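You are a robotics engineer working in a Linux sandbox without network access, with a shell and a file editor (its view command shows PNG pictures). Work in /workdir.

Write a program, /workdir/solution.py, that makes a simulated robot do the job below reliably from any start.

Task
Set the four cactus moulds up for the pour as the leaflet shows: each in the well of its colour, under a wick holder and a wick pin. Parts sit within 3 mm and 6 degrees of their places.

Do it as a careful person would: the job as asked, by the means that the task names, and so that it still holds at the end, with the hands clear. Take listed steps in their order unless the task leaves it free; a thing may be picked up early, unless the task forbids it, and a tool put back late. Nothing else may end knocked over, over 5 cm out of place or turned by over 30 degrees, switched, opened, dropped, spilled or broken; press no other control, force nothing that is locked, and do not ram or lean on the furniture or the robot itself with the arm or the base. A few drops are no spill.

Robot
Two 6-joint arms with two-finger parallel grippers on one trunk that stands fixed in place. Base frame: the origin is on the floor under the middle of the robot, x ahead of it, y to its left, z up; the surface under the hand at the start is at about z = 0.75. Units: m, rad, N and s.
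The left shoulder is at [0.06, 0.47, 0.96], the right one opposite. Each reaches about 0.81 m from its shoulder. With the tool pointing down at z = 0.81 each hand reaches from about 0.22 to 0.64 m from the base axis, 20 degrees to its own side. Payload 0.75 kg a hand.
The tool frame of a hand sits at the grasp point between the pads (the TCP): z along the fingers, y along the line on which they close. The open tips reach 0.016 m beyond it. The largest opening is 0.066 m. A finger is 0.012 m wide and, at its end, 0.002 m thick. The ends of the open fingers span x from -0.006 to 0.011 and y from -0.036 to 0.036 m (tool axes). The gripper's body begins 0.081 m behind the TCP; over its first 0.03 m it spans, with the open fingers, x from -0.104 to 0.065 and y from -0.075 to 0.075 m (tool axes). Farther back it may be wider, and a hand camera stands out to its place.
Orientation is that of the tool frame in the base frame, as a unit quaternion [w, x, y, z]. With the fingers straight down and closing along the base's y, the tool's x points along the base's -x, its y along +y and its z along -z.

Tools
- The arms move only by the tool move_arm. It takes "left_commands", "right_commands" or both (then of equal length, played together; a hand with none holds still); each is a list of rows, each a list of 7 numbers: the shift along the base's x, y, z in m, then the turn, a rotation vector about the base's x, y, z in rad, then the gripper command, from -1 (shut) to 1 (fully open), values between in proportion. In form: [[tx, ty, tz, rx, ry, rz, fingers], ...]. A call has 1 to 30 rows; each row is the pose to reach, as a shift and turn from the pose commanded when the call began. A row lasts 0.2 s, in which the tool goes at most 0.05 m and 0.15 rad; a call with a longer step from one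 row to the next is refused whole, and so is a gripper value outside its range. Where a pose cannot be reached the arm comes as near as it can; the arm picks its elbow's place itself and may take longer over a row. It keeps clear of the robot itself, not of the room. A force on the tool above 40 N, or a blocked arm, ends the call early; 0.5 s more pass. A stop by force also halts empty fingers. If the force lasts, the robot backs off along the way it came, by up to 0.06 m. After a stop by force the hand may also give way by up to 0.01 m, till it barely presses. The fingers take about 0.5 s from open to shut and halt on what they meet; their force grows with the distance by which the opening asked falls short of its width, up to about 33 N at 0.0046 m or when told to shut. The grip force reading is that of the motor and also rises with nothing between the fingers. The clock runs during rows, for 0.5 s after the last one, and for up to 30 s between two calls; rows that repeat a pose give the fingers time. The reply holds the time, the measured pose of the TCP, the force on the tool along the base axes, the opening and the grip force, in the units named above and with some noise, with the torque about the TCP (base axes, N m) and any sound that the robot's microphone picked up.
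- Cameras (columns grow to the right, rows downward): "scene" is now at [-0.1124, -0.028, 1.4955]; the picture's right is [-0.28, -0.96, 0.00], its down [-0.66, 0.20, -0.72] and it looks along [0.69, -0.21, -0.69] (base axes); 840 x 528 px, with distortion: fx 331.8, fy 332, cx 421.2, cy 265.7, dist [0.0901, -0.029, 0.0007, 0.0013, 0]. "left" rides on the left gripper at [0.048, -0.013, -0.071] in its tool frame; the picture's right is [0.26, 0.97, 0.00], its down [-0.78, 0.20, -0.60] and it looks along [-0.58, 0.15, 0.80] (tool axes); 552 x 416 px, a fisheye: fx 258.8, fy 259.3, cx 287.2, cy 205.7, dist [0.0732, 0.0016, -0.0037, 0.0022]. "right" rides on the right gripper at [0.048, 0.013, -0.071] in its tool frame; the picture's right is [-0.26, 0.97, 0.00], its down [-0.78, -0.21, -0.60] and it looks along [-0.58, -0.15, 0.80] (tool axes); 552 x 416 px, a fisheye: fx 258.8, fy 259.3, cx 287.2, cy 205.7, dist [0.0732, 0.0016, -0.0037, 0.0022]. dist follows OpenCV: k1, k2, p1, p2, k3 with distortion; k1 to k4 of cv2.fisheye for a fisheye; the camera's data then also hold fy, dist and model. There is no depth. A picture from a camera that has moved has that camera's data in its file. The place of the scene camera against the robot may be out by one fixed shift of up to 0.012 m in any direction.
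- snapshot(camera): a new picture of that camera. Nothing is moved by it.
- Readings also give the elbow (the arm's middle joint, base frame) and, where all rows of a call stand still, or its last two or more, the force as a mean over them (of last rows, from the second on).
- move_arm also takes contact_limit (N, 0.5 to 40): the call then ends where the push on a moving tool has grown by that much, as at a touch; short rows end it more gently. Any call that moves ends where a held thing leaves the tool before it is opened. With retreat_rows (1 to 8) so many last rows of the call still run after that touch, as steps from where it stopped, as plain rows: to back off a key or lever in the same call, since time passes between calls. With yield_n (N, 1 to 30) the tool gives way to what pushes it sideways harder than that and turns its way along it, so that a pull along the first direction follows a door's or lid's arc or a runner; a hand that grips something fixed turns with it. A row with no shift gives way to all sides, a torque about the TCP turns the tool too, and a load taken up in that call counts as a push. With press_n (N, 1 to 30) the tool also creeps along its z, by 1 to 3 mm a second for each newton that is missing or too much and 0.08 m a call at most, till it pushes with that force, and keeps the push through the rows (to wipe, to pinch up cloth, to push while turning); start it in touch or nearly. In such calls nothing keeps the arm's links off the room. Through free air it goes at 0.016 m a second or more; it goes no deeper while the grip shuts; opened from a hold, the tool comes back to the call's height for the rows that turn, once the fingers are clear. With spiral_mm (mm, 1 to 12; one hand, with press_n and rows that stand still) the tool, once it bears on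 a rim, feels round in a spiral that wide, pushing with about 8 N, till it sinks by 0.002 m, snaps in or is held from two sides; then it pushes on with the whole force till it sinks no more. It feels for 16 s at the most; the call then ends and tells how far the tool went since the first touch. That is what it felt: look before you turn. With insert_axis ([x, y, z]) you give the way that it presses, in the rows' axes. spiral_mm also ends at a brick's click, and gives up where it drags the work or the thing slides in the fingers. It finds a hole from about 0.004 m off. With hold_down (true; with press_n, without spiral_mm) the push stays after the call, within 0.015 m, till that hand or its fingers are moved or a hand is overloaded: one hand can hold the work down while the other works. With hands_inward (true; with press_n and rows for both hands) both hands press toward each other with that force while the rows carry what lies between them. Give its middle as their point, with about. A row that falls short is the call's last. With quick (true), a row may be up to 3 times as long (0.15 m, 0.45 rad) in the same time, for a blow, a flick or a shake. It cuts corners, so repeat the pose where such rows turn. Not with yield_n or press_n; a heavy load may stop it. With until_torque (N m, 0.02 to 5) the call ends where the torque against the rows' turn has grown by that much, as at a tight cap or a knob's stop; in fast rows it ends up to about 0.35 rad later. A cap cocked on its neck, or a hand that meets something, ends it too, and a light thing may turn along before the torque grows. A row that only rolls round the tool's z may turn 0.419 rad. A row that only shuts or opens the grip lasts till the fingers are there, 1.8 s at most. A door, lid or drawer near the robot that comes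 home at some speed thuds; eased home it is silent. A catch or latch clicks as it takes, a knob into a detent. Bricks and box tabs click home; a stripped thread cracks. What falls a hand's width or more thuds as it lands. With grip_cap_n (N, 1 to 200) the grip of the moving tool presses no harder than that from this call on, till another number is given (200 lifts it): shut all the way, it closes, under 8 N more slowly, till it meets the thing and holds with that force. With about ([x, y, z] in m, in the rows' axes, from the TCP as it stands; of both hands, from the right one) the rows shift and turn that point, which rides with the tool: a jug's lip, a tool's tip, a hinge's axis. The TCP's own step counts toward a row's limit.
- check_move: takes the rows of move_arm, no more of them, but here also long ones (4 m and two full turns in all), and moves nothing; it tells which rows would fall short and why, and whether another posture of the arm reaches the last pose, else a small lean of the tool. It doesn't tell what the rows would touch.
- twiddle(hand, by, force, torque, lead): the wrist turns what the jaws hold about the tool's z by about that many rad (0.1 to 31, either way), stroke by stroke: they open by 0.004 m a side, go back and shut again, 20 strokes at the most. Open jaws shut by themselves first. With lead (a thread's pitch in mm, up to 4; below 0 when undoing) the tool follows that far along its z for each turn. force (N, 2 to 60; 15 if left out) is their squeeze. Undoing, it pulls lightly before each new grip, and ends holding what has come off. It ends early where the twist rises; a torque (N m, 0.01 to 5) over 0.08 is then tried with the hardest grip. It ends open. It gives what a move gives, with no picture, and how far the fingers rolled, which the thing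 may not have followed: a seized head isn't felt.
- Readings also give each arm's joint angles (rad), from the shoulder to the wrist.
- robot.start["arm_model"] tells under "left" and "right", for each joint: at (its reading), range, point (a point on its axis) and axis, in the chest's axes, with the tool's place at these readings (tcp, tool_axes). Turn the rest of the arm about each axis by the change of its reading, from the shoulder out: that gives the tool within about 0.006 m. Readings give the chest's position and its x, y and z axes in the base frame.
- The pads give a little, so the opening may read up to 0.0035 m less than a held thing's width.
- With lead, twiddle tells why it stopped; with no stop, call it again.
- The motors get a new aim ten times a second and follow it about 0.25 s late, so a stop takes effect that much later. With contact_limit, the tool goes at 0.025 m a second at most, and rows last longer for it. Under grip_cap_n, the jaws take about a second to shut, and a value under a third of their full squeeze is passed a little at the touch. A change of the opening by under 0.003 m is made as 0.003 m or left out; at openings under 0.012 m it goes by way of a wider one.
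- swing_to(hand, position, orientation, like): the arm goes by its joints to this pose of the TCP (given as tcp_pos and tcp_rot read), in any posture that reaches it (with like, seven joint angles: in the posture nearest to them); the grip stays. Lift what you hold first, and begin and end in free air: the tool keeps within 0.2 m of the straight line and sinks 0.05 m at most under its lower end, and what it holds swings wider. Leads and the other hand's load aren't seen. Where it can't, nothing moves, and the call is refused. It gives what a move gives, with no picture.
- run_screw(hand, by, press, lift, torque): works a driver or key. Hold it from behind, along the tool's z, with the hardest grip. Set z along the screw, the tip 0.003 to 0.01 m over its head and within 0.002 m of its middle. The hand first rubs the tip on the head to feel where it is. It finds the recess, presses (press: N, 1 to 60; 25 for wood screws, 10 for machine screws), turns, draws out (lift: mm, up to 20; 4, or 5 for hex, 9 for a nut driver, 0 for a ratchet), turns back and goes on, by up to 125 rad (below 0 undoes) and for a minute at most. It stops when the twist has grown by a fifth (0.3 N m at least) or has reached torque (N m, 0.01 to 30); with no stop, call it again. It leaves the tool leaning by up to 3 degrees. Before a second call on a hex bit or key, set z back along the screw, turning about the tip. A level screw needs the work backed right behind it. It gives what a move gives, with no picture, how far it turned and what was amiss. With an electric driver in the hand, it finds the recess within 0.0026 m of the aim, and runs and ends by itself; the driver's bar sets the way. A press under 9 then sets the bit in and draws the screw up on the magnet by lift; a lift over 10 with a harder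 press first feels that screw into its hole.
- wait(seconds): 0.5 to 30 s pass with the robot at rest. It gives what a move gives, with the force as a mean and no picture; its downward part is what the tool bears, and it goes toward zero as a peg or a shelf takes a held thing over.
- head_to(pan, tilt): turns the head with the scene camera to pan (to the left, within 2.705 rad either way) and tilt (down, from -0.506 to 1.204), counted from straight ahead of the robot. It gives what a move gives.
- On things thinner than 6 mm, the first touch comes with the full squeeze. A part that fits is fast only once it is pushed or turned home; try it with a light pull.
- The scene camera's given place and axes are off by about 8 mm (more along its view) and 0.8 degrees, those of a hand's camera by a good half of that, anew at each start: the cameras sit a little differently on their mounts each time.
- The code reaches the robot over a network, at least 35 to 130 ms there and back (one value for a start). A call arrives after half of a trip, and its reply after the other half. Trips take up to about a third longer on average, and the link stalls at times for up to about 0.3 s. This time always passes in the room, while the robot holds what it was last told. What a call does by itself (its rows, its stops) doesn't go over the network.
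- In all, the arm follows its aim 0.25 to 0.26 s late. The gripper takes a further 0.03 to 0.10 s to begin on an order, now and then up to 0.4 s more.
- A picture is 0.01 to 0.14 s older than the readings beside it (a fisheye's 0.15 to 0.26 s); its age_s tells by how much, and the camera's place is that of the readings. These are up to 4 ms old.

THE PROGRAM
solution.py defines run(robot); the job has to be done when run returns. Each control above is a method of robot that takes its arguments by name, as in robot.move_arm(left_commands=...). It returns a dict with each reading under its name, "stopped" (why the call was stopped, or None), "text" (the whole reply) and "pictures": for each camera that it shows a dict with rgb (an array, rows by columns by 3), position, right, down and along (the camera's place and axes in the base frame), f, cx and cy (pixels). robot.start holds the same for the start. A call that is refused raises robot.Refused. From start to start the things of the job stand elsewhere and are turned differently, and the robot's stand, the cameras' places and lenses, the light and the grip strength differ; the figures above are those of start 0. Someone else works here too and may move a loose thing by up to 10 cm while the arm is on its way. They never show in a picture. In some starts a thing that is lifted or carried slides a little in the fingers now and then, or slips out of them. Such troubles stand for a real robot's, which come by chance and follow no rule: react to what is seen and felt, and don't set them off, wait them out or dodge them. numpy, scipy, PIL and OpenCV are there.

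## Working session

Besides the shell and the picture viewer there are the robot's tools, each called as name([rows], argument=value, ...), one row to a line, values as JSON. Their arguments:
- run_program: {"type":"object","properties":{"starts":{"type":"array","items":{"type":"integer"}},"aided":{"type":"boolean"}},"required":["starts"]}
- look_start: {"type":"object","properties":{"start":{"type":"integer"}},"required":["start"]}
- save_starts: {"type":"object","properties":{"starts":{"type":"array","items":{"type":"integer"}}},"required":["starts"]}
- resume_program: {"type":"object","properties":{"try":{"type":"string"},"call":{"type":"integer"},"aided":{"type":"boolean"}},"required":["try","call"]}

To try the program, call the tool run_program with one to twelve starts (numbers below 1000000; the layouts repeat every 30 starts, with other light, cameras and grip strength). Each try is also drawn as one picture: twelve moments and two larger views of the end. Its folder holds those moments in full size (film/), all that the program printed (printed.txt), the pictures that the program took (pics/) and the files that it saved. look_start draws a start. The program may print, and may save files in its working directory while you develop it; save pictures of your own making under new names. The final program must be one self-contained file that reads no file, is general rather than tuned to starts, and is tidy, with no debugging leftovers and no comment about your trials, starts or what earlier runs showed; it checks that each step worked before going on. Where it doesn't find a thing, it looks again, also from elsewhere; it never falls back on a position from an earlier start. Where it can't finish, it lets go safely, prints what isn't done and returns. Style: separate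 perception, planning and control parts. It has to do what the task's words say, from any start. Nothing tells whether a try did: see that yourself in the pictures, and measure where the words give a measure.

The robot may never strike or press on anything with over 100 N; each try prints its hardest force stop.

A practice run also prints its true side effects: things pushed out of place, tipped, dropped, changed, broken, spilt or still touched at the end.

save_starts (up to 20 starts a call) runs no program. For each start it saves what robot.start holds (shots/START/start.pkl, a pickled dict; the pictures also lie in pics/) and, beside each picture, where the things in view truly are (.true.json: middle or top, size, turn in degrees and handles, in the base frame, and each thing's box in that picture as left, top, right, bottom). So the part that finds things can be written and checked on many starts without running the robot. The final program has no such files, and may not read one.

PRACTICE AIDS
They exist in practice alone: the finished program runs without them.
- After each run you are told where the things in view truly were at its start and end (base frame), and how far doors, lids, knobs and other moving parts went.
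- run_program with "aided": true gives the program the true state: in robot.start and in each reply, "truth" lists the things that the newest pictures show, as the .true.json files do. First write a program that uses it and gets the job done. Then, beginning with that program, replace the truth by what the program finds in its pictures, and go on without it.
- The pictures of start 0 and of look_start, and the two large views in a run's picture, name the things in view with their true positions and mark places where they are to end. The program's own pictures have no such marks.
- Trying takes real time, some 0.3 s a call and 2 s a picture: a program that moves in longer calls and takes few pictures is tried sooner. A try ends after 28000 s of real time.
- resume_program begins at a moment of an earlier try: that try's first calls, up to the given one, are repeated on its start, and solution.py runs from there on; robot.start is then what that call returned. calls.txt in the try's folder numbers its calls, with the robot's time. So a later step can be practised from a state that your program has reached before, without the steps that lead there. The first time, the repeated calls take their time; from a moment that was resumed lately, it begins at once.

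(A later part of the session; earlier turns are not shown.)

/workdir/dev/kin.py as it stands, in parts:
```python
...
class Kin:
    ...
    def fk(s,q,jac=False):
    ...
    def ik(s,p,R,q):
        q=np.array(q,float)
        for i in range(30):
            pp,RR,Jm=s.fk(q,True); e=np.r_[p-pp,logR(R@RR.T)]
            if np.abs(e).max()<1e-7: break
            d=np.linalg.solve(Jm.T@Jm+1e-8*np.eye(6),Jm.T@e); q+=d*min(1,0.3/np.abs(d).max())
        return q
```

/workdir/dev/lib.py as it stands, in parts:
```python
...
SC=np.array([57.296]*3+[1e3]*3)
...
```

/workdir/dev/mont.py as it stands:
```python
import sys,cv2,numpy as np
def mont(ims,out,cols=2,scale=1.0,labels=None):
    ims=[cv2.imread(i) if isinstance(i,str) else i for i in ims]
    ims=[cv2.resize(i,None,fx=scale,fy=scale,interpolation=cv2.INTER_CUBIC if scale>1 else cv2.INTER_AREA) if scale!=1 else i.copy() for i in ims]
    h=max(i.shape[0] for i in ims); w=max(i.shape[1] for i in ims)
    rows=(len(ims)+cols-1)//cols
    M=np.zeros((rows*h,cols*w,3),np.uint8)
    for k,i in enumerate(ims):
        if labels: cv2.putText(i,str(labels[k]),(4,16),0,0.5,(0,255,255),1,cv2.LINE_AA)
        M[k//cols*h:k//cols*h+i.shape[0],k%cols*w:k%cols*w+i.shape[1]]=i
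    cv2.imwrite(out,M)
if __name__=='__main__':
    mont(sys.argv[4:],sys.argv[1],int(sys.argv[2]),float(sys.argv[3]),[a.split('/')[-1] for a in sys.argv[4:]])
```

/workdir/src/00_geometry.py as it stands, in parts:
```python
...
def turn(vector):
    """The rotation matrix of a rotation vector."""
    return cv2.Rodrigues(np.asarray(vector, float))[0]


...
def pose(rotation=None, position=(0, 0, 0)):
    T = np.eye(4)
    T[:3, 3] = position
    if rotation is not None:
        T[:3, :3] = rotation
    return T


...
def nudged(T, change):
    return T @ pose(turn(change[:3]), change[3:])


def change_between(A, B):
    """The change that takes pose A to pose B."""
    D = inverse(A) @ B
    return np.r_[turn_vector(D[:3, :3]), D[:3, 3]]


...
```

```bash
cd /workdir; cat solution.py; ls runs/006_start0 runs/006_start0/pics | head -40; python3 -c "
import pickle
s=pickle.load(open('shots/0/start.pkl','rb'))
print(s.keys()); print(s['arm_model']); print(s['text'][:1500])"; cat shots/0/pics/*scene.true.json | head -c 3000
```

```text
import numpy as np, time, pickle
from scipy.spatial.transform import Rotation as Rot
DOWN = np.diag([-1.,1.,-1.])
def q2R(q): return Rot.from_quat([q[1],q[2],q[3],q[0]]).as_matrix()
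class Ctl:
    def __init__(s, robot):
        s.r=robot; s.last=robot.start; s.grip={'left':1.,'right':1.}; s.log=[]
    def pose(s,h): return np.array(s.last[h+'_tcp_pos']), q2R(s.last[h+'_tcp_rot'])
    def rec(s,tag,r):
        d={k:v for k,v in r.items() if k not in('pictures',)}
        d['tag']=tag; s.log.append(d)
    def rel(s,h,d,rv=(0,0,0),g=None,step=0.03,hold=1,n=None,**kw):
        d=np.array(d,float); rv=np.array(rv,float)
        if g is not None: s.grip[h]=g
        n=n or max(1,int(np.ceil(max(np.linalg.norm(d)/step,np.linalg.norm(rv)/0.12))))
        rows=[[*(d*i/n),*(rv*i/n),s.grip[h]] for i in list(range(1,n+1))+[n]*hold]
        t=time.time()
        s.last=s.r.move_arm(**{h+'_commands':[[float(x) for x in r] for r in rows]},**kw)
        s.rec('move',s.last)
        return s.last
    def goto(s,h,p,R=DOWN,it=1,**kw):
        for i in range(it):
            p0,R0=s.pose(h)
            s.rel(h,np.array(p)-p0,Rot.from_matrix(R@R0.T).as_rotvec(),**kw)
            p1,R1=s.pose(h)
            print(h,'t',s.last['t'],'err mm',np.round((p1-p)*1e3,1),'deg',np.round(np.degrees(Rot.from_matrix(R1@R.T).as_rotvec()),2),s.last['stopped'],s.last[h+'_force'])
    def snap(s,cam,tag=''):
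        r=s.r.snapshot(camera=cam)
        d={k:v for k,v in r.items() if k!='pictures'}; d['tag']=tag; d['pic']=dict(r['pictures'][cam]); d['cam']=cam
        s.log.append(d)
        return r
    def save(s): pickle.dump(s.log,open('log.pkl','wb'))
J=[0,1,3,4,5,6]
def q2R(q): return Rot.from_quat([q[1],q[2],q[3],q[0]]).as_matrix()
def rotv(v):
    a=np.linalg.norm(v)
    if a<1e-12: return np.eye(3)
    k=v/a; K=np.array([[0,-k[2],k[1]],[k[2],0,-k[0]],[-k[1],k[0],0]])
    return np.eye(3)+np.sin(a)*K+(1-np.cos(a))*K@K
def logR(R): return Rot.from_matrix(R).as_rotvec()
class Kin:
    def __init__(s,m,chest=np.array([0,0,0.96])):
        s.q0=np.array(m['at'])[J]; s.pt=np.array(m['point'])[J]+chest; s.ax=np.array(m['axis'])[J]; s.ax/=np.linalg.norm(s.ax,axis=1)[:,None]
        s.tcp=np.array(m['tcp'])+chest; s.R=Rot.from_matrix(np.array(m['tool_axes']).T).as_matrix(); s.rng=np.array(m['range'])[J]
    def fk(s,q,jac=False):
        R=np.eye(3); t=np.zeros(3); P=[];A=[]
        for i in range(6):
            P.append(R@s.pt[i]+t); A.append(R@s.ax[i])
            Ri=rotv(s.ax[i]*(q[i]-s.q0[i])); t=t+R@(s.pt[i]-Ri@s.pt[i]); R=R@Ri
        p=R@s.tcp+t
        if jac:
            P=np.array(P);A=np.array(A)
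            return p,R@s.R,np.vstack([np.cross(A,p-P).T,A.T])
        return p,R@s.R
    def ik(s,p,R,q):
        q=np.array(q,float)
        for i in range(30):
            pp,RR,Jm=s.fk(q,True); e=np.r_[p-pp,logR(R@RR.T)]
            if np.abs(e).max()<1e-7: break
            d=np.linalg.solve(Jm.T@Jm+1e-8*np.eye(6),Jm.T@e); q+=d*min(1,0.3/np.abs(d).max())
        return q
def tool(tilt,az,roll=0):
    return rotv(np.array([0,0,az]))@rotv(np.array([0,-tilt,0]))@rotv(np.array([roll,0,0]))@DOWN
def run(robot):
    c=Ctl(robot)
    T={}
    for t in robot.start['truth']: T.setdefault(t['name'],[]).append(np.array(t['centre']))
    S=T['mould stand'][0]
    c.log.append({'tag':'start','arm_model':robot.start['arm_model'],'S':S})
    rng=np.random.default_rng(1)
    d=np.radians
    def go(h,x,y,z,tilt=0,az=0,tag=''):
        sh=np.array([0.06,0.47*(1 if h=='left' else -1),0.96]); R=tool(d(tilt),d(az)); p=np.array([S[0]+x,S[1]+y,z])
        if np.linalg.norm(p-0.2*R[:,2]-sh)>0.592: return
        c.goto(h,p,R,hold=2); c.snap(h,tag)
    c.goto('left',[0.33,0.4,1.0])
    h='right'
    for a in [(0,-0.25,0.9),(0,-0.3,0.85),(0,-0.22,0.84),(-0.05,-0.25,0.9),(-0.12,-0.3,0.88),(-0.12,-0.2,0.87),(-0.11,-0.2,0.88,20,50),(0,-0.25,0.88,25,0),(0,-0.12,0.9),(0,-0.12,0.86),(0,-0.12,0.86,15),(0,-0.12,0.86,30),(0,-0.04,0.87,30),(0,-0.04,0.87),(0,0.04,0.88),(0,0.04,0.88,20),(0,0.04,0.88,20,50),(0,0.12,0.88,30,0),(0,0.12,0.88,25,50),(0,0.12,0.89,38,50),(-0.1,0.05,0.87,10,50),(-0.1,0.0,0.86),(-0.05,-0.04,0.92,0,-30),(-0.05,-0.04,0.92,0,40),(-0.03,-0.04,0.96)]:
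        go(h,*a)
    for g in (0.5,0,-0.3,-0.58,-0.8,-1,1):
        c.rel(h,[0,0,0],g=g,hold=4); c.snap(h,'grip%g'%g)
    c.snap('scene','arm')
    c.goto(h,[0.45,-0.2,1.08],tool(d(60),d(10)),hold=2); c.snap(h,'leaflet');c.snap('scene','arm2')
    c.goto(h,[0.33,-0.42,1.0])
    h='left'
    for a in [(-0.03,0.3,0.92),(0,0.3,0.86),(0,0.217,0.85),(-0.1,0.217,0.85),(-0.1,0.3,0.86),(-0.1,0.25,0.87,20,-45),(0,0.217,0.87,20,-45),(0,0.217,0.87,30,0),(0,0.12,0.87),(0,0.12,0.87,25,0),(0,0.12,0.87,25,-45),(0,0.04,0.87,25,-45),(0,0.04,0.87,38,-45),(-0.1,0.1,0.87,10,-45),(-0.1,0.12,0.87),(-0.03,0.18,0.95)]:
        go(h,*a)
    for g in (0.5,0,-0.3,-0.58,-0.8,-1,1):
        c.rel(h,[0,0,0],g=g,hold=4); c.snap(h,'grip%g'%g)
    c.goto(h,[0.33,0.42,1.0])
    robot.head_to(pan=float(np.arctan2(S[1],S[0]+0.1)),tilt=0.95); c.snap('scene','clear')
    c.save()
runs/006_start0:
calls.txt
film
film.png
log.pkl
pics
printed.txt
solution.py

runs/006_start0/pics:
000_left.json
000_left.png
000_right.json
000_right.png
000_scene.json
000_scene.png
004_right.json
004_right.png
006_right.json
006_right.png
008_right.json
008_right.png
010_right.json
010_right.png
013_right.json
013_right.png
015_right.json
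015_right.png
018_right.json
018_right.png
020_right.json
020_right.png
022_right.json
022_right.png
025_right.json
025_right.png
027_right.json
027_right.png
029_right.json
029_right.png
dict_keys(['stopped', 'text', 't', 'left_tcp_pos', 'left_tcp_rot', 'left_force', 'left_moment', 'left_gripper_width', 'left_gripper_force', 'left_joint angles', 'left_elbow', 'right_tcp_pos', 'right_tcp_rot', 'right_force', 'right_moment', 'right_gripper_width', 'right_gripper_force', 'right_joint angles', 'right_elbow', 'chest position', 'chest axes', 'head pan, tilt', 'pictures', 'arm_model'])
{'left': {'at': [0.5716, -0.12374, 0.0, 1.58389, 0.00105, 1.69437, 0.57037], 'range': [[-3.05433, 3.05433], [-1.81514, 1.22173], [0.0, 0.0], [0.03491, 3.10669], [-3.05433, 3.05433], [-1.8326, 2.19911], [-3.05433, 3.05433]], 'point': [[0.06, 0.47, -0.0481], [0.06, 0.47, 0.0], [0.06, 0.47, 0.0], [0.0785, 0.4581, 0.3051], [0.2457, 0.3505, 0.3271], [0.3293, 0.2968, 0.3382], [0.3281, 0.2974, 0.2335]], 'axis': [[0.0, 0.0, -1.0], [0.541, 0.841, 0.0], [0.0, 0.0, 0.0], [0.541, 0.841, 0.0], [-0.8359, 0.5377, -0.1104], [0.5411, 0.8409, -0.001], [0.0114, -0.0061, 0.9999]], 'slides': [False, False, False, False, False, False, False], 'tcp': [0.3271, 0.298, 0.1385], 'tool_axes': [[-0.9999, 0.0005, 0.0106], [0.0006, 1.0, 0.0061], [-0.0106, 0.0061, -0.9999]]}, 'right': {'at': [1.102, 0.60406, 0.0, 0.70127, 0.00035, 1.85424, 1.09834], 'range': [[-3.05433, 3.05433], [-1.81514, 1.22173], [0.0, 0.0], [0.03491, 3.10669], [-3.05433, 3.05433], [-1.8326, 2.19911], [-3.05433, 3.05433]], 'point': [[0.06, -0.47, -0.048], [0.06, -0.47, 0.0], [0.06, -0.47, 0.0], [0.1591, -0.2742, 0.2131], [0.2463, -0.1021, 0.2655], [0.2899, -0.016, 0.2918], [0.289, -0.0176, 0.1871]], 'axis': [[0.0, 0.0, 1.0], [-0.8921, 0.4518, 0.0], [0.0, 0.0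, 0.0], [-0.8921, 0.4518, 0.0], [0.4359, 0.8609, 0.2623], [-0.8922, 0.4517, 0.0004], [-0.0085, -0.0159, -0.9998]], 'slides': [False, False, False, False, False, False, False], 'tcp': [0.2883, -0.0192, 0.0921], 'tool_axes': [[-1.0, -0.003, 0.0077], [-0.0032, 0.9999, -0.0159], [-0.0077, -0.0159, -0.9998]]}}
t: 0.0
left_tcp_pos: [0.3272, 0.2978, 1.0986]
left_tcp_rot: [-0.005, 0.0, 1.0, 0.003]
left_force: [0.5, 0.8, 0.2]
left_moment: [0.03, 0.01, 0.02]
left_gripper_width: 0.066
left_gripper_force: 0.0
left_joint angles: [0.572, -0.124, 0.0, 1.585, 0.002, 1.695, 0.571]
left_elbow: [0.0789, 0.458, 1.2649]
right_tcp_pos: [0.2882, -0.019, 1.0521]
right_tcp_rot: [-0.004, -0.002, 1.0, -0.008]
right_force: [-0.6, -0.3, -0.5]
right_moment: [0.0, 0.0, -0.01]
right_gripper_width: 0.066
right_gripper_force: 0.0
right_joint angles: [1.101, 0.604, 0.0, 0.702, 0.0, 1.854, 1.098]
right_elbow: [0.1591, -0.274, 1.173]
chest position: [0.0, -0.0001, 0.9599]
chest axes: [[1.0, -0.0002, 0.0], [0.0002, 1.0, 0.0], [0.0, 0.0, 1.0]]
head pan, tilt: [-0.288, 0.761]
{"time_s": 0.0, "things": [{"name": "pink cactus mould", "centre": [0.415, 0.235, 0.779], "size": [0.051, 0.051, 0.04], "yaw": -90.0, "tilt": 0, "foot_top_z": [0.759, 0.799], "box": [237, 345, 266, 373]}, {"name": "three-hole wick holder", "centre": [0.415, -0.28, 0.773], "size": [0.014, 0.112, 0.005], "yaw": -90.0, "tilt": 0, "foot_top_z": [0.771, 0.776], "box": [446, 295, 464, 327]}, {"name": "wick pin", "centre": [0.285, -0.24, 0.792], "size": [0.014, 0.014, 0.06], "yaw": -90.0, "tilt": 0, "foot_top_z": [0.761, 0.822], "box": [457, 340, 464, 349]}, {"name": "blue cactus mould", "centre": [0.315, 0.235, 0.779], "size": [0.051, 0.051, 0.04], "yaw": -90.0, "tilt": 0, "foot_top_z": [0.759, 0.799], "box": [232, 383, 264, 415]}, {"name": "three-hole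 wick holder", "centre": [0.415, -0.32, 0.773], "size": [0.014, 0.112, 0.005], "yaw": -90.0, "tilt": 0, "foot_top_z": [0.771, 0.776], "box": [459, 291, 478, 323]}, {"name": "wick pin", "centre": [0.285, -0.29, 0.792], "size": [0.014, 0.014, 0.06], "yaw": -90.0, "tilt": 0, "foot_top_z": [0.761, 0.822], "box": [477, 336, 483, 344]}, {"name": "yellow cactus mould", "centre": [0.415, 0.147, 0.779], "size": [0.051, 0.051, 0.04], "yaw": -90.0, "tilt": 0, "foot_top_z": [0.759, 0.799], "box": [278, 335, 304, 362]}, {"name": "three-hole wick holder", "centre": [0.415, -0.36, 0.773], "size": [0.014, 0.112, 0.005], "yaw": -90.0, "tilt": 0, "foot_top_z": [0.771, 0.776], "box": [472, 289, 493, 320]}, {"name": "wick pin", "centre": [0.285, -0.34, 0.792], "size": [0.014, 0.014, 0.06], "yaw": -90.0, "tilt": 0, "foot_top_z": [0.761, 0.822], "box": [496, 331, 502, 338]}, {"name": "purple cactus mould", "centre": [0.315, 0.147, 0.779], "size": [0.051, 0.051, 0.04], "yaw": -90.0, "tilt": 0, "foot_top_z": [0.759, 0.799], "box": [277, 372, 306, 402]}, {"name": "three-hole wick holder", "centre": [0.415, -0.4, 0.773], "size": [0.014, 0.112, 0.005], "yaw": -90.0, "tilt": 0, "foot_top_z": [0.771, 0.776], "box": [485, 286, 506, 317]}, {"name": "wick pin", "centre": [0.285, -0.39, 0.792], "size": [0.014, 0.014, 0.06], "yaw": -90.0, "tilt": 0, "foot_top_z": [0.761, 0.822], "box": [514, 326, 521, 334]}, {"name": "cactus mould board", "centre": [0.355, -0.07, 0.778], "size": [0.72, 0.26, 0.056], "yaw": -90.0, "tilt": 0, "foot_top_z": [0.75, 0.806], "box": [217, 285, 541, 456]}, {"name": "mould stand", "centre": [0.415, -0.07, 0.789], "size": [0.33, 0.108, 0.06], "yaw": -90.0, "tilt": 0, "foot_top_z": [0.759, 0.819], "box": [312, 295, 446, 366]}, {"name": "seven-cup succulent mould", "centre": [0.561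, -0.113, 0.836], "size": [0.116, 0.106, 0.024], "yaw": -80.0, "tilt": 0, "foot_top_z": [0.824, 0.848], "box": [362, 258, 402, 286]}, {"name": "kitchen scale tare button", "centre": [0.539, 0.02, 0.769], "handles": [[0.539, 0.02, 0.771]], "moves": "slides", "axis": [0.0, 0.0, -1.0], "now": -0.0, "shut_open": [0.0, 0.002], "box": [337, 299, 343, 304]}]}
```

View /workdir/start0/pics/000_scene.png

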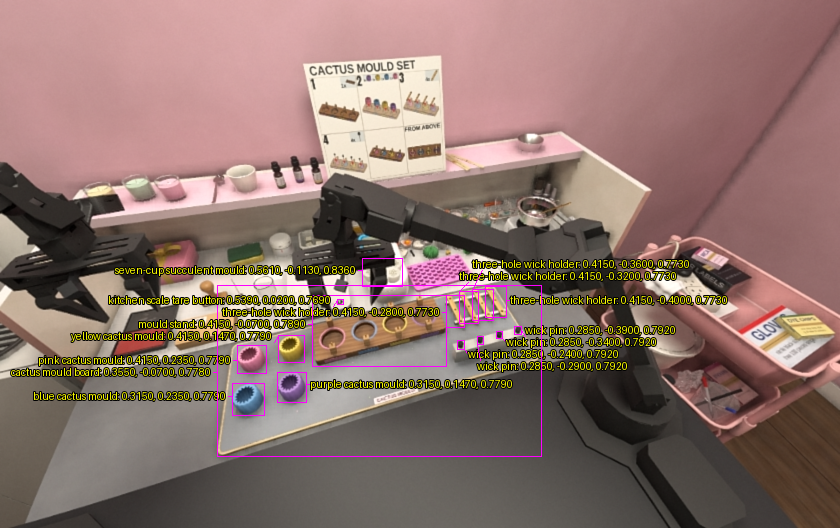

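View /workdir/v/a.png

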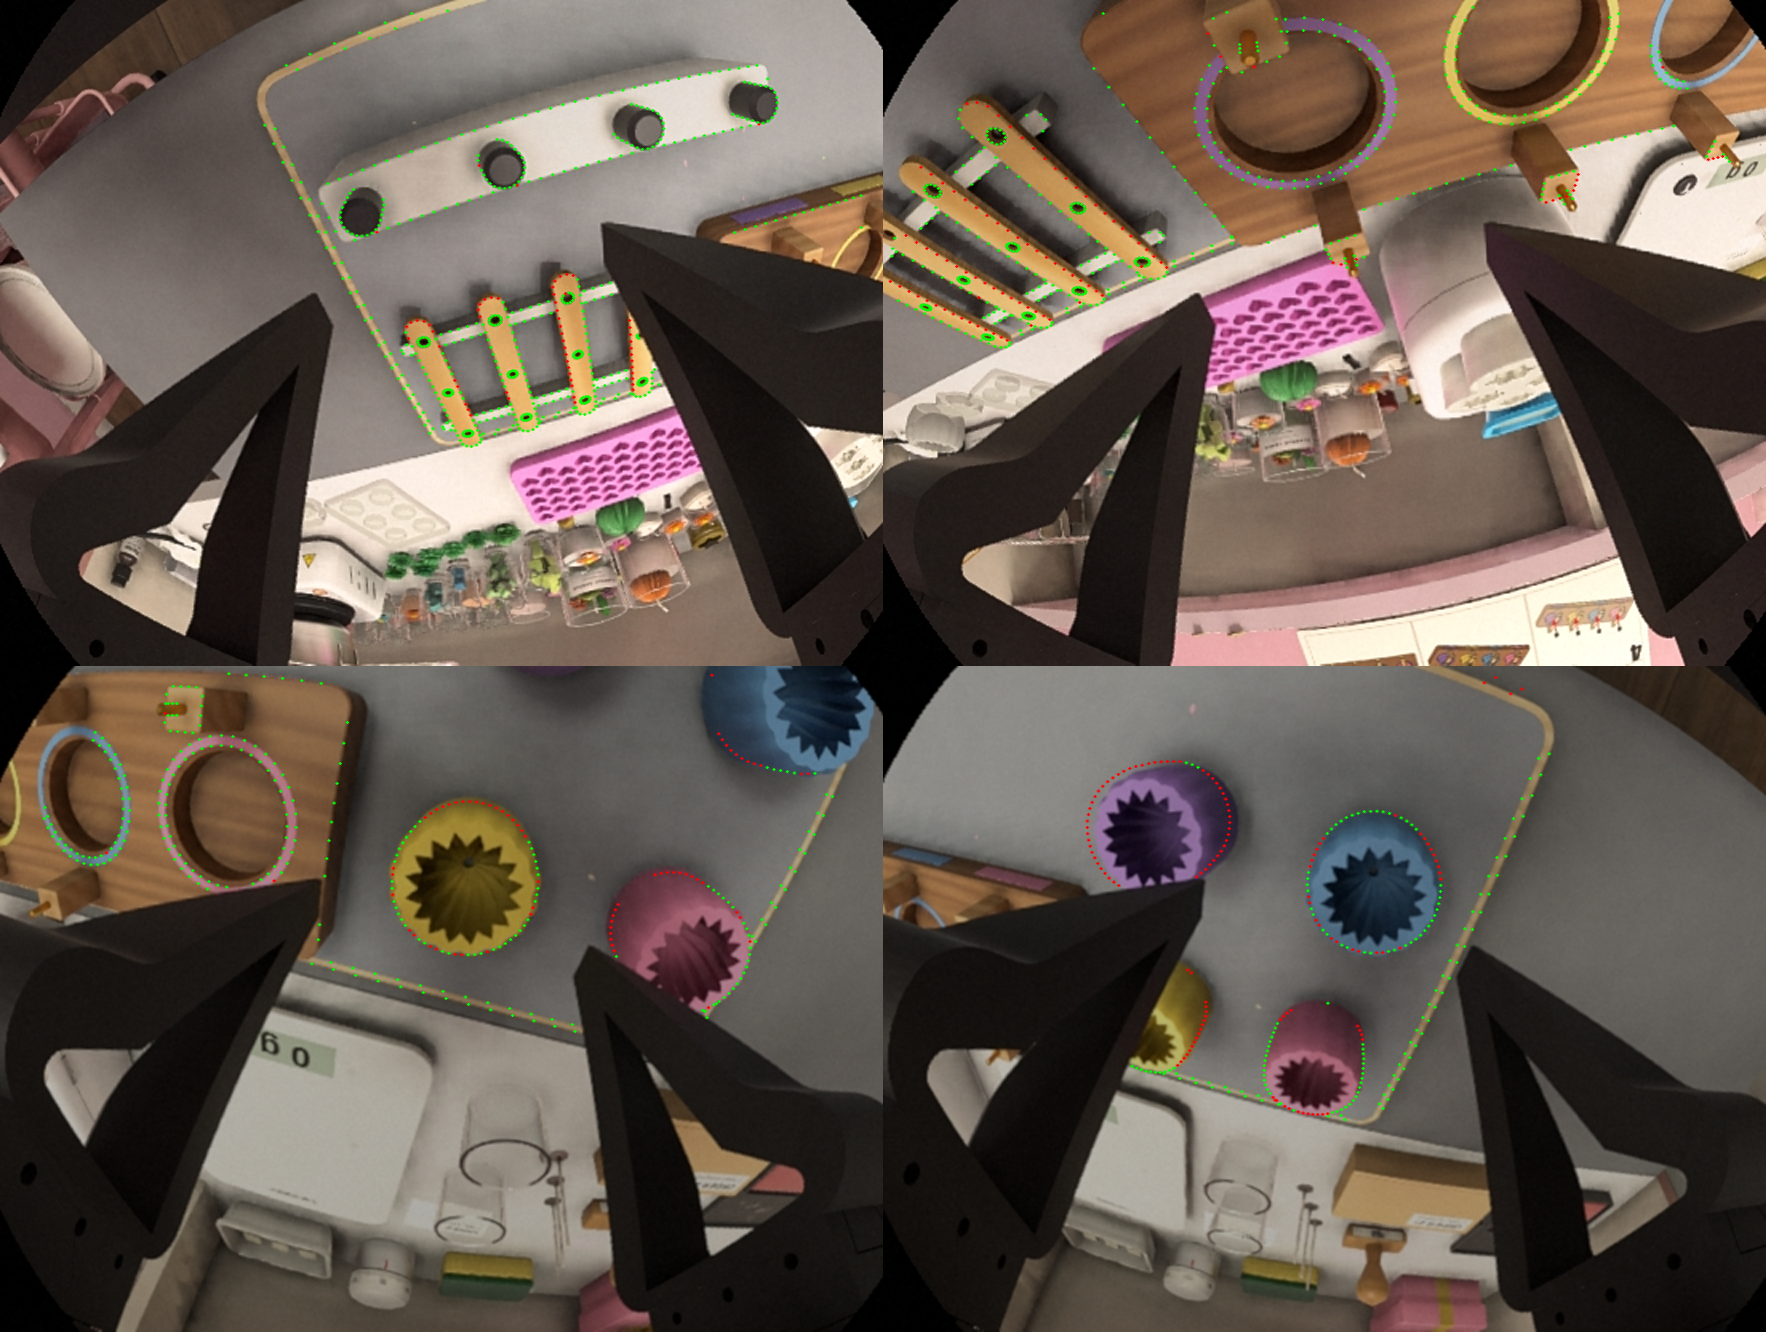

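```bash
cd /workdir; cat > dev/err1.py <<'E'
exec(open('/workdir/dev/lib.py').read())
from kin import Kin,J
D=pickle.load(open('dev/cal2.pkl','rb'))
from scipy.optimize import least_squares
for s in (0,3,1):
    L=pickle.load(open(f'runs/006_start{s}/log.pkl','rb'))
    for h in ('right','left'):
        K=Kin(L[0]['arm_model'][h])
        E=[d for d in D if d[0]==s and d[1]==h and d[6]>0.68]
        rows=[];Q=[]
        for d in E:
            tool,true=d[3],d[4]
            q=K.ik(tool[:3,3],tool[:3,:3],d[2][J]); qt=K.ik(true[:3,3],true[:3,:3],q)
            Q.append(q); rows.append(qt-q)
        Q=np.array(Q);rows=np.array(rows)
        print(s,h,len(E),'mean dq mrad',rows.mean(0)*1e3,'sd',rows.std(0)*1e3)
        if s==0:
            for q,r,d in zip(Q,rows,E): print('  q',q,'dq',r*1e3,'read-q',(d[2][J]-q)*1e3,round(d[6],2))
E
python3 dev/err1.py
```

```text
0 right 26 mean dq mrad [-15.05 -30.9   40.78  74.5  -56.5   -3.64] sd [ 3.97  7.06 16.19  9.36  9.98 12.38]
  q [0.39 0.19 1.85 0.01 1.09 0.38] dq [-20.7  -31.16  37.83  77.79 -56.31 -14.02] read-q [ 0.34 -0.51  0.06  0.72 -0.2   0.63] 0.91
  q [0.27 0.26 1.98 0.01 0.9  0.27] dq [-24.63 -27.65  38.77  79.72 -60.62 -20.4 ] read-q [-0.51 -0.89 -0.46  0.16  0.82 -0.16] 0.84
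  q [0.46 0.35 1.89 0.   0.91 0.46] dq [-20.06 -24.71  35.42  79.92 -57.08 -15.13] read-q [-0.42 -0.53 -0.27 -0.32  1.2   0.98] 0.88
  q [ 0.46  0.1   2.01 -0.    1.04  0.46] dq [-19.61 -27.2   27.99  78.07 -45.43 -12.97] read-q [-0.05 -1.36  0.98  0.83  0.46  1.18] 0.9
  q [ 0.41 -0.14  2.36 -0.    0.93  0.4 ] dq [-22.86 -31.34  25.31  81.   -40.01 -18.99] read-q [-0.75 -0.39 -0.95  1.57  1.16 -0.29] 0.9
  q [ 0.71  0.03  2.22 -0.01  0.88  0.71] dq [-13.97 -28.1   25.82  81.95 -45.08 -11.57] read-q [-0.23 -0.91 -0.5  -0.24  0.41 -0.4 ] 0.87
  q [ 0.63 -0.09  2.39  0.2   0.53 -0.41] dq [-14.05 -29.04  23.21  83.92 -40.22 -14.08] read-q [ 1.28 -1.16 -1.11 -2.1   0.93  2.26] 0.8
  q [ 0.52  0.06  2.22 -0.45  0.52  0.87] dq [-15.35 -29.57  35.55  57.01 -55.    11.25] read-q [ 1.13  0.34 -1.03  2.84  1.14 -1.78] 0.83
  q [ 0.66  0.42  1.54 -0.01  1.19  0.67] dq [-16.72 -30.31  41.49  77.89 -59.91  -9.81] read-q [-0.5  -1.15 -0.78  0.76 -0.31 -0.55] 0.89
  q [ 0.67  0.47  1.58 -0.    1.09  0.67] dq [-16.4  -28.87  41.31  78.71 -61.04 -10.33] read-q [-0.97 -0.34  0.09  1.13  0.47  0.03] 0.87
  q [ 0.75  0.39  1.79 -0.23  0.81  0.89] dq [-14.18 -25.54  34.47  73.59 -55.99  -2.13] read-q [ 0.79 -0.57 -0.42  0.33 -0.32 -0.66] 0.83
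  q [ 0.83  0.32  1.96 -0.71  0.61  1.36] dq [-10.24 -24.58  31.1   56.11 -47.62  18.28] read-q [-0.18 -0.41 -0.15  2.59  0.39 -3.04] 0.83
  q [ 0.95  0.44  1.7  -0.63  0.77  1.36] dq [-10.13 -25.64  32.63  63.65 -48.71  11.68] read-q [ 0.21 -0.35 -0.77  1.86  1.29 -1.18] 0.85
  q [ 0.8   0.63  1.27 -0.    1.24  0.8 ] dq [-15.06 -33.79  51.01  78.26 -66.15  -8.21] read-q [ 0.32 -0.63  0.94 -0.23 -0.97 -0.64] 0.88
  q [ 0.89  0.87  0.81 -0.    1.46  0.89] dq [-15.02 -51.05  86.42  78.38 -84.21  -6.8 ] read-q [-0.63 -0.89  3.86  0.88 -0.8  -0.05] 0.87
  q [ 0.99  0.72  1.15 -0.32  1.12  1.11] dq [-12.01 -33.09  48.99  70.75 -61.69   4.8 ] read-q [-0.98 -0.4  -1.6   0.18  0.24 -0.54] 0.87
  q [0.88 0.6  1.32 0.03 0.88 0.  ] dq [-12.87 -30.09  41.19  76.69 -58.36  -4.93] read-q [ 1.41 -0.61 -1.46 -1.36  1.7   1.15] 0.89
  q [ 1.13  0.96  0.7  -0.52  1.28  1.21] dq [-11.12 -54.68  93.16  65.46 -78.17  22.61] read-q [-1.09 -1.12  1.11  0.29  0.38 -1.3 ] 0.89
  q [ 0.98  0.82  1.   -0.05  0.92  0.14] dq [-12.1  -37.79  58.46  71.31 -69.96   0.95] read-q [ 0.67  0.91 -2.5  -1.32  2.58  0.16] 0.85
  q [ 0.99  0.65  1.3  -0.14  0.53  0.21] dq [ -8.14 -25.88  33.69  44.97 -52.05  28.45] read-q [ 0.19 -0.57 -2.84 -0.39  3.24  0.62] 0.82
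  q [ 1.07  0.53  1.43 -0.05  0.99  0.22] dq [-10.14 -25.01  28.61  78.62 -50.95  -2.69] read-q [ 0.81  0.48 -1.73 -0.35  2.85  1.82] 0.89
  q [ 1.01  0.53  1.47 -0.03  1.14  1.02] dq [-12.56 -26.83  32.92  81.48 -54.76  -7.11] read-q [ 1.01 -0.21  0.64  1.01 -0.41  0.62] 0.93
  q [ 0.88  0.47  1.4  -0.01  1.29  1.41] dq [-15.29 -27.99  35.66  79.27 -53.69  -8.36] read-q [-0.02  0.11  0.46  0.95 -1.05 -1.3 ] 0.87
  q [0.85 0.46 1.37 0.04 1.33 0.15] dq [-14.35 -29.8   37.46  80.71 -54.73  -8.42] read-q [ 0.63  0.09 -0.3  -1.02  0.17  0.54] 0.86
  q [ 0.84  0.46  1.24 -0.01  1.43  0.84] dq [-17.   -32.08  41.14  80.79 -55.61  -8.41] read-q [ 0.25 -0.1   0.23  0.54  1.06  0.17] 0.83
  q [ 0.84  0.46  1.24 -0.02  1.44  0.84] dq [-16.72 -31.74  40.57  81.07 -55.55  -8.2 ] read-q [ 1.03 -0.19  1.15  1.09 -0.91  0.58] 0.84
0 left 17 mean dq mrad [-32.38 -22.98  32.12  99.26 -38.01 -90.54] sd [ 3.35  3.73  6.63 12.07  6.64 14.11]
  q [0.63 0.23 1.75 0.   1.17 0.64] dq [-33.78 -23.69  26.54  97.11 -31.71 -92.74] read-q [ 0.32 -0.7  -0.94 -0.59  1.    0.19] 0.8
  q [ 0.6   0.4   1.71 -0.    1.03  0.6 ] dq [-35.22 -23.06  30.45 100.25 -37.45 -96.  ] read-q [ 0.06 -0.56 -1.76  0.39  0.66  0.65] 0.75
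  q [ 0.74  0.56  1.47 -0.01  1.11  0.74] dq [-32.06 -24.7   34.77  97.12 -39.98 -89.03] read-q [-0.89 -0.12 -0.8   0.11 -0.2   0.39] 0.84
  q [ 0.9   0.39  1.8  -0.    0.97  0.89] dq [-25.89 -23.15  29.84  90.72 -36.97 -78.25] read-q [ 0.03 -0.09 -0.31  0.08 -0.24  0.22] 0.82
  q [0.76 0.17 2.05 0.   0.92 0.76] dq [-27.46 -11.46  18.79  81.9  -34.41 -77.05] read-q [-0.21 -0.1   0.65 -1.36  0.95 -0.33] 0.85
  q [ 0.85  0.11  2.17 -0.01  0.53  0.08] dq [ -37.11  -21.9    25.3   117.63  -32.53 -109.41] read-q [-0.41  2.36 -2.01  0.23  1.36 -1.13] 0.7
  q [ 0.74  0.34  1.81  0.03  0.64 -0.07] dq [ -39.93  -21.2    40.69  129.65  -59.75 -131.24] read-q [ 0.1   1.98 -2.64 -0.26  1.6  -0.15] 0.86
  q [ 0.9   0.38  1.81 -0.65  0.72  1.34] dq [-28.14 -23.14  35.54  74.08 -40.52 -62.26] read-q [-1.11 -0.17  0.67 -0.7   0.53  0.36] 0.85
  q [ 0.88  0.8   0.97 -0.01  1.38  0.88] dq [-32.03 -30.51  48.06  99.95 -45.22 -89.91] read-q [ 0.03  0.83 -1.44 -0.24  0.9   0.53] 0.88
  q [ 0.99  0.65  1.34 -0.43  0.97  1.2 ] dq [-30.15 -24.48  36.11  91.24 -39.33 -79.01] read-q [-0.93 -0.45 -0.26 -0.07  0.18 -0.86] 0.91
  q [ 0.88  0.52  1.53 -0.01  0.67  0.1 ] dq [-33.24 -20.13  25.51 103.42 -30.16 -93.17] read-q [-0.91  0.94 -2.89 -0.08  1.22 -0.61] 0.93
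  q [ 0.98  0.71  1.16 -0.12  0.83  0.26] dq [-33.45 -24.75  37.07 104.89 -39.93 -92.67] read-q [-1.1   1.61 -1.5  -0.34 -0.09 -0.92] 0.88
  q [ 0.99  0.66  1.41 -0.29  0.47  0.42] dq [-31.79 -20.79  30.36  97.15 -36.83 -85.39] read-q [-1.17  1.62 -0.61  1.    0.11 -1.42] 0.82
  q [ 1.07  0.51  1.47 -0.07  0.98  0.32] dq [-35.13 -21.5   25.87 107.82 -30.77 -95.42] read-q [-2.52  1.   -2.02  0.19 -0.12 -1.61] 0.76
  q [ 1.04  0.55  1.37 -0.03  1.2   1.04] dq [-31.16 -26.31  35.14  99.69 -38.84 -88.66] read-q [-1.27  0.83 -0.81 -0.49  0.21  0.29] 0.85
  q [0.83 0.5  1.26 0.   1.4  0.84] dq [-32.1  -25.39  33.38  97.5  -35.87 -89.76] read-q [-0.06  0.12 -2.39 -0.78  0.35  0.47] 0.8
  q [0.83 0.5  1.25 0.01 1.41 0.84] dq [-31.88 -24.48  32.69  97.25 -35.82 -89.2 ] read-q [-0.02  1.4  -1.93  0.25  0.18  0.42] 0.77
3 right 26 mean dq mrad [ -8.61   8.19 -13.24   8.43  25.91 -27.06] sd [2.64 2.64 4.14 3.78 4.76 4.95]
3 left 15 mean dq mrad [-10.76   1.43  -6.72  13.81  16.15 -49.24] sd [ 4.49  4.    9.42 14.02 11.97 15.5 ]
1 right 24 mean dq mrad [ 14.44 -13.9   21.82 -21.55 -40.75  41.93] sd [1.99 2.78 5.43 6.87 4.58 6.54]
1 left 16 mean dq mrad [ -2.85 -10.29  18.79  12.54 -25.58  34.5 ] sd [ 3.    4.51  7.4  10.46  6.67 11.72]
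```

```bash
cd /workdir; cat > dev/err2.py <<'E'
exec(open('/workdir/dev/lib.py').read())
from kin import Kin,J
D=pickle.load(open('dev/cal2.pkl','rb'))
from scipy.optimize import least_squares
def torques(K,q):
    # gravity torque of point masses at elbow, wrist, hand
    R=np.eye(3); t=np.zeros(3); P=[];A=[]
    for i in range(6):
        P.append(R@K.pt[i]+t); A.append(R@K.ax[i])
        Ri=turn(K.ax[i]*(q[i]-K.q0[i])); t=t+R@(K.pt[i]-Ri@K.pt[i]); R=R@Ri
    tcp=R@K.tcp+t; z=(R@K.R)[:,2]
    masses=[(1,0.8,P[1]*0.3+P[2]*0.7),(2,0.4,(P[2]+P[3])/2),(3,0.4,(P[3]*.4+P[4]*.6)),(4,0.15,P[4]+0.04*z),(5,0.75,P[4]+0.11*z)]
    tau=np.zeros(6)
    for last,m,c in masses:
        for i in range(last+1): tau[i]+=A[i]@np.cross(c-P[i],[0,0,-9.81*m])
    return tau
for s in (0,3,1):
    L=pickle.load(open(f'runs/006_start{s}/log.pkl','rb'))
    for h in ('right','left'):
        K=Kin(L[0]['arm_model'][h])
        E=[d for d in D if d[0]==s and d[1]==h and d[6]>0.74]
        Q=[K.ik(d[3][:3,3],d[3][:3,:3],d[2][J]) for d in E]; T=[torques(K,q) for q in Q]
        for mode in (0,1,2,3):
            def res(x):
                out=[]
                for d,q,t in zip(E,Q,T):
                    dq=x[:6]*1e-3
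                    if mode in(1,3): dq=dq+t*np.r_[0,x[6:10],0]*1e-3
                    p,R=K.fk(q+dq); A=pose(R,p)
                    if mode>=2: A=nudged(A,x[10:16]/SC)
                    out.append(change_between(A,d[4])*SC*[3,3,3,1,1,1])
                return np.r_[np.ravel(out),x[:6]/50*0.3,x[6:10]/30*0.3,x[10:13]/0.3*.3,x[13:]/1*.3]
            r=least_squares(res,np.zeros(16),loss='soft_l1',f_scale=0.5)
            e=r.fun[:-16].reshape(-1,6)/[3,3,3,1,1,1]
            print(s,h,mode,'x',r.x.round(1),'rms',np.sqrt((e**2).mean(0)))
E
python3 dev/err2.py
```

```text
0 right 0 x [-14.3 -26.2  31.8  77.2 -51.1  -6.    0.    0.    0.    0.    0.    0.    0.    0.    0.    0. ] rms [0.21 0.22 0.14 1.36 1.8  1.08]
0 right 1 x [-14.3 -33.   17.6  77.1 -51.1  -6.    0.7   4.3  -1.7  -6.7   0.    0.    0.    0.    0.    0. ] rms [0.23 0.21 0.15 0.95 1.69 1.  ]
0 right 2 x [-11.  -17.6  19.7  77.3 -41.3  -2.8  -0.   -0.    0.   -0.   -0.2  -0.4  -0.    0.2  -2.6  -0.9] rms [0.25 0.17 0.12 0.72 1.54 0.88]
0 right 3 x [-10.7 -25.6  20.3  76.  -41.9  -2.    0.7   0.6   3.1  -0.6  -0.2  -0.3  -0.    0.   -2.3  -0.3] rms [0.25 0.18 0.1  0.63 1.5  0.87]
0 left 0 x [-32.1 -21.8  28.8  98.  -34.1 -88.9   0.    0.    0.    0.    0.    0.    0.    0.    0.    0. ] rms [0.25 0.34 0.16 0.98 0.64 0.78]
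0 left 1 x [-32.2 -23.3   9.5  97.9 -34.8 -89.1   0.1   5.4   6.3  -3.6   0.    0.    0.    0.    0.    0. ] rms [0.28 0.31 0.14 0.8  0.49 0.91]
0 left 2 x [-29.4 -13.2  16.3  97.  -23.1 -85.   -0.   -0.   -0.   -0.    0.3  -0.4   0.    0.4   1.7  -0.9] rms [0.19 0.28 0.14 0.69 0.48 0.76]
0 left 3 x [-29.2  -8.3   2.3  97.8 -23.3 -85.5  -0.7   3.8   6.2   3.5   0.3  -0.4   0.    0.1   1.8  -0.6] rms [0.19 0.28 0.13 0.61 0.43 0.75]
3 right 0 x [ -8.1   7.8 -13.3   7.9  26.3 -26.5   0.    0.    0.    0.    0.    0.    0.    0.    0.    0. ] rms [0.14 0.15 0.05 0.51 0.67 0.34]
3 right 1 x [ -8.1  12.1 -20.9   8.3  26.1 -26.4  -0.6   2.1  -5.3   0.3   0.    0.    0.    0.    0.    0. ] rms [0.15 0.15 0.04 0.53 0.65 0.24]
3 right 2 x [ -7.8   6.6  -9.1   7.5  25.7 -25.5  -0.    0.   -0.    0.   -0.1  -0.1  -0.   -1.3   0.6  -0.5] rms [0.12 0.16 0.04 0.36 0.51 0.36]
3 right 3 x [ -8.2  11.6 -17.9   7.9  25.9 -26.   -0.6   2.3  -0.1  -3.1  -0.1  -0.1  -0.   -1.2   0.6  -0.8] rms [0.13 0.16 0.04 0.32 0.52 0.32]
3 left 0 x [ -7.9  -0.2  -3.8   6.1  14.4 -41.    0.    0.    0.    0.    0.    0.    0.    0.    0.    0. ] rms [0.53 0.42 0.19 0.71 0.67 1.05]
3 left 1 x [ -7.8   9.6  -4.2   5.8  15.8 -41.   -0.9  -0.3   2.1   1.8   0.    0.    0.    0.    0.    0. ] rms [0.53 0.47 0.18 0.67 0.66 0.83]
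3 left 2 x [ -6.    1.5  -6.4   2.7  20.9 -37.4  -0.   -0.    0.   -0.    0.4  -0.    0.   -0.9   0.   -0. ] rms [0.39 0.44 0.19 0.75 0.79 1.02]
3 left 3 x [ -5.7  20.2  -4.    1.4  28.2 -37.2  -1.4  -2.6  11.    4.    0.7  -0.2   0.   -0.9   0.1  -0.8] rms [0.3  0.54 0.19 0.67 0.75 0.77]
1 right 0 x [ 13.3 -13.4  21.1 -18.5 -40.1  38.    0.    0.    0.    0.    0.    0.    0.    0.    0.    0. ] rms [0.18 0.19 0.04 0.56 0.71 0.54]
1 right 1 x [ 13.3 -21.7  34.1 -18.4 -39.6  38.1   1.   -3.5  -4.3  -2.    0.    0.    0.    0.    0.    0. ] rms [0.19 0.18 0.05 0.49 0.73 0.35]
1 right 2 x [ 11.9 -13.   20.1 -15.1 -39.4  34.6   0.   -0.    0.   -0.    0.2  -0.1   0.    0.2   0.2   0. ] rms [0.15 0.16 0.06 0.55 0.7  0.53]
1 right 3 x [ 12.2 -21.7  33.4 -15.4 -39.6  35.2   1.   -3.5  -4.9   0.4   0.2  -0.1   0.    0.3   0.    0.3] rms [0.15 0.15 0.06 0.48 0.71 0.35]
1 left 0 x [ -3.2  -9.6  16.6  14.  -22.5  33.6   0.    0.    0.    0.    0.    0.    0.    0.    0.    0. ] rms [0.23 0.37 0.13 0.61 0.59 0.71]
1 left 1 x [ -3.2 -17.    8.2  14.  -23.   33.7   0.7   2.5  -1.3  -3.6   0.    0.    0.    0.    0.    0. ] rms [0.24 0.33 0.13 0.54 0.52 0.82]
1 left 2 x [ -2.   -4.2   5.1  13.  -11.5  34.5  -0.   -0.   -0.    0.    0.2  -0.3  -0.    0.8   0.8   0.3] rms [0.22 0.26 0.12 0.41 0.47 0.47]
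1 left 3 x [ -1.7  -5.    2.7  13.3 -12.1  34.4  -0.    0.8   2.4   4.3   0.2  -0.3  -0.    0.6   1.    0.6] rms [0.22 0.26 0.12 0.41 0.45 0.49]
```

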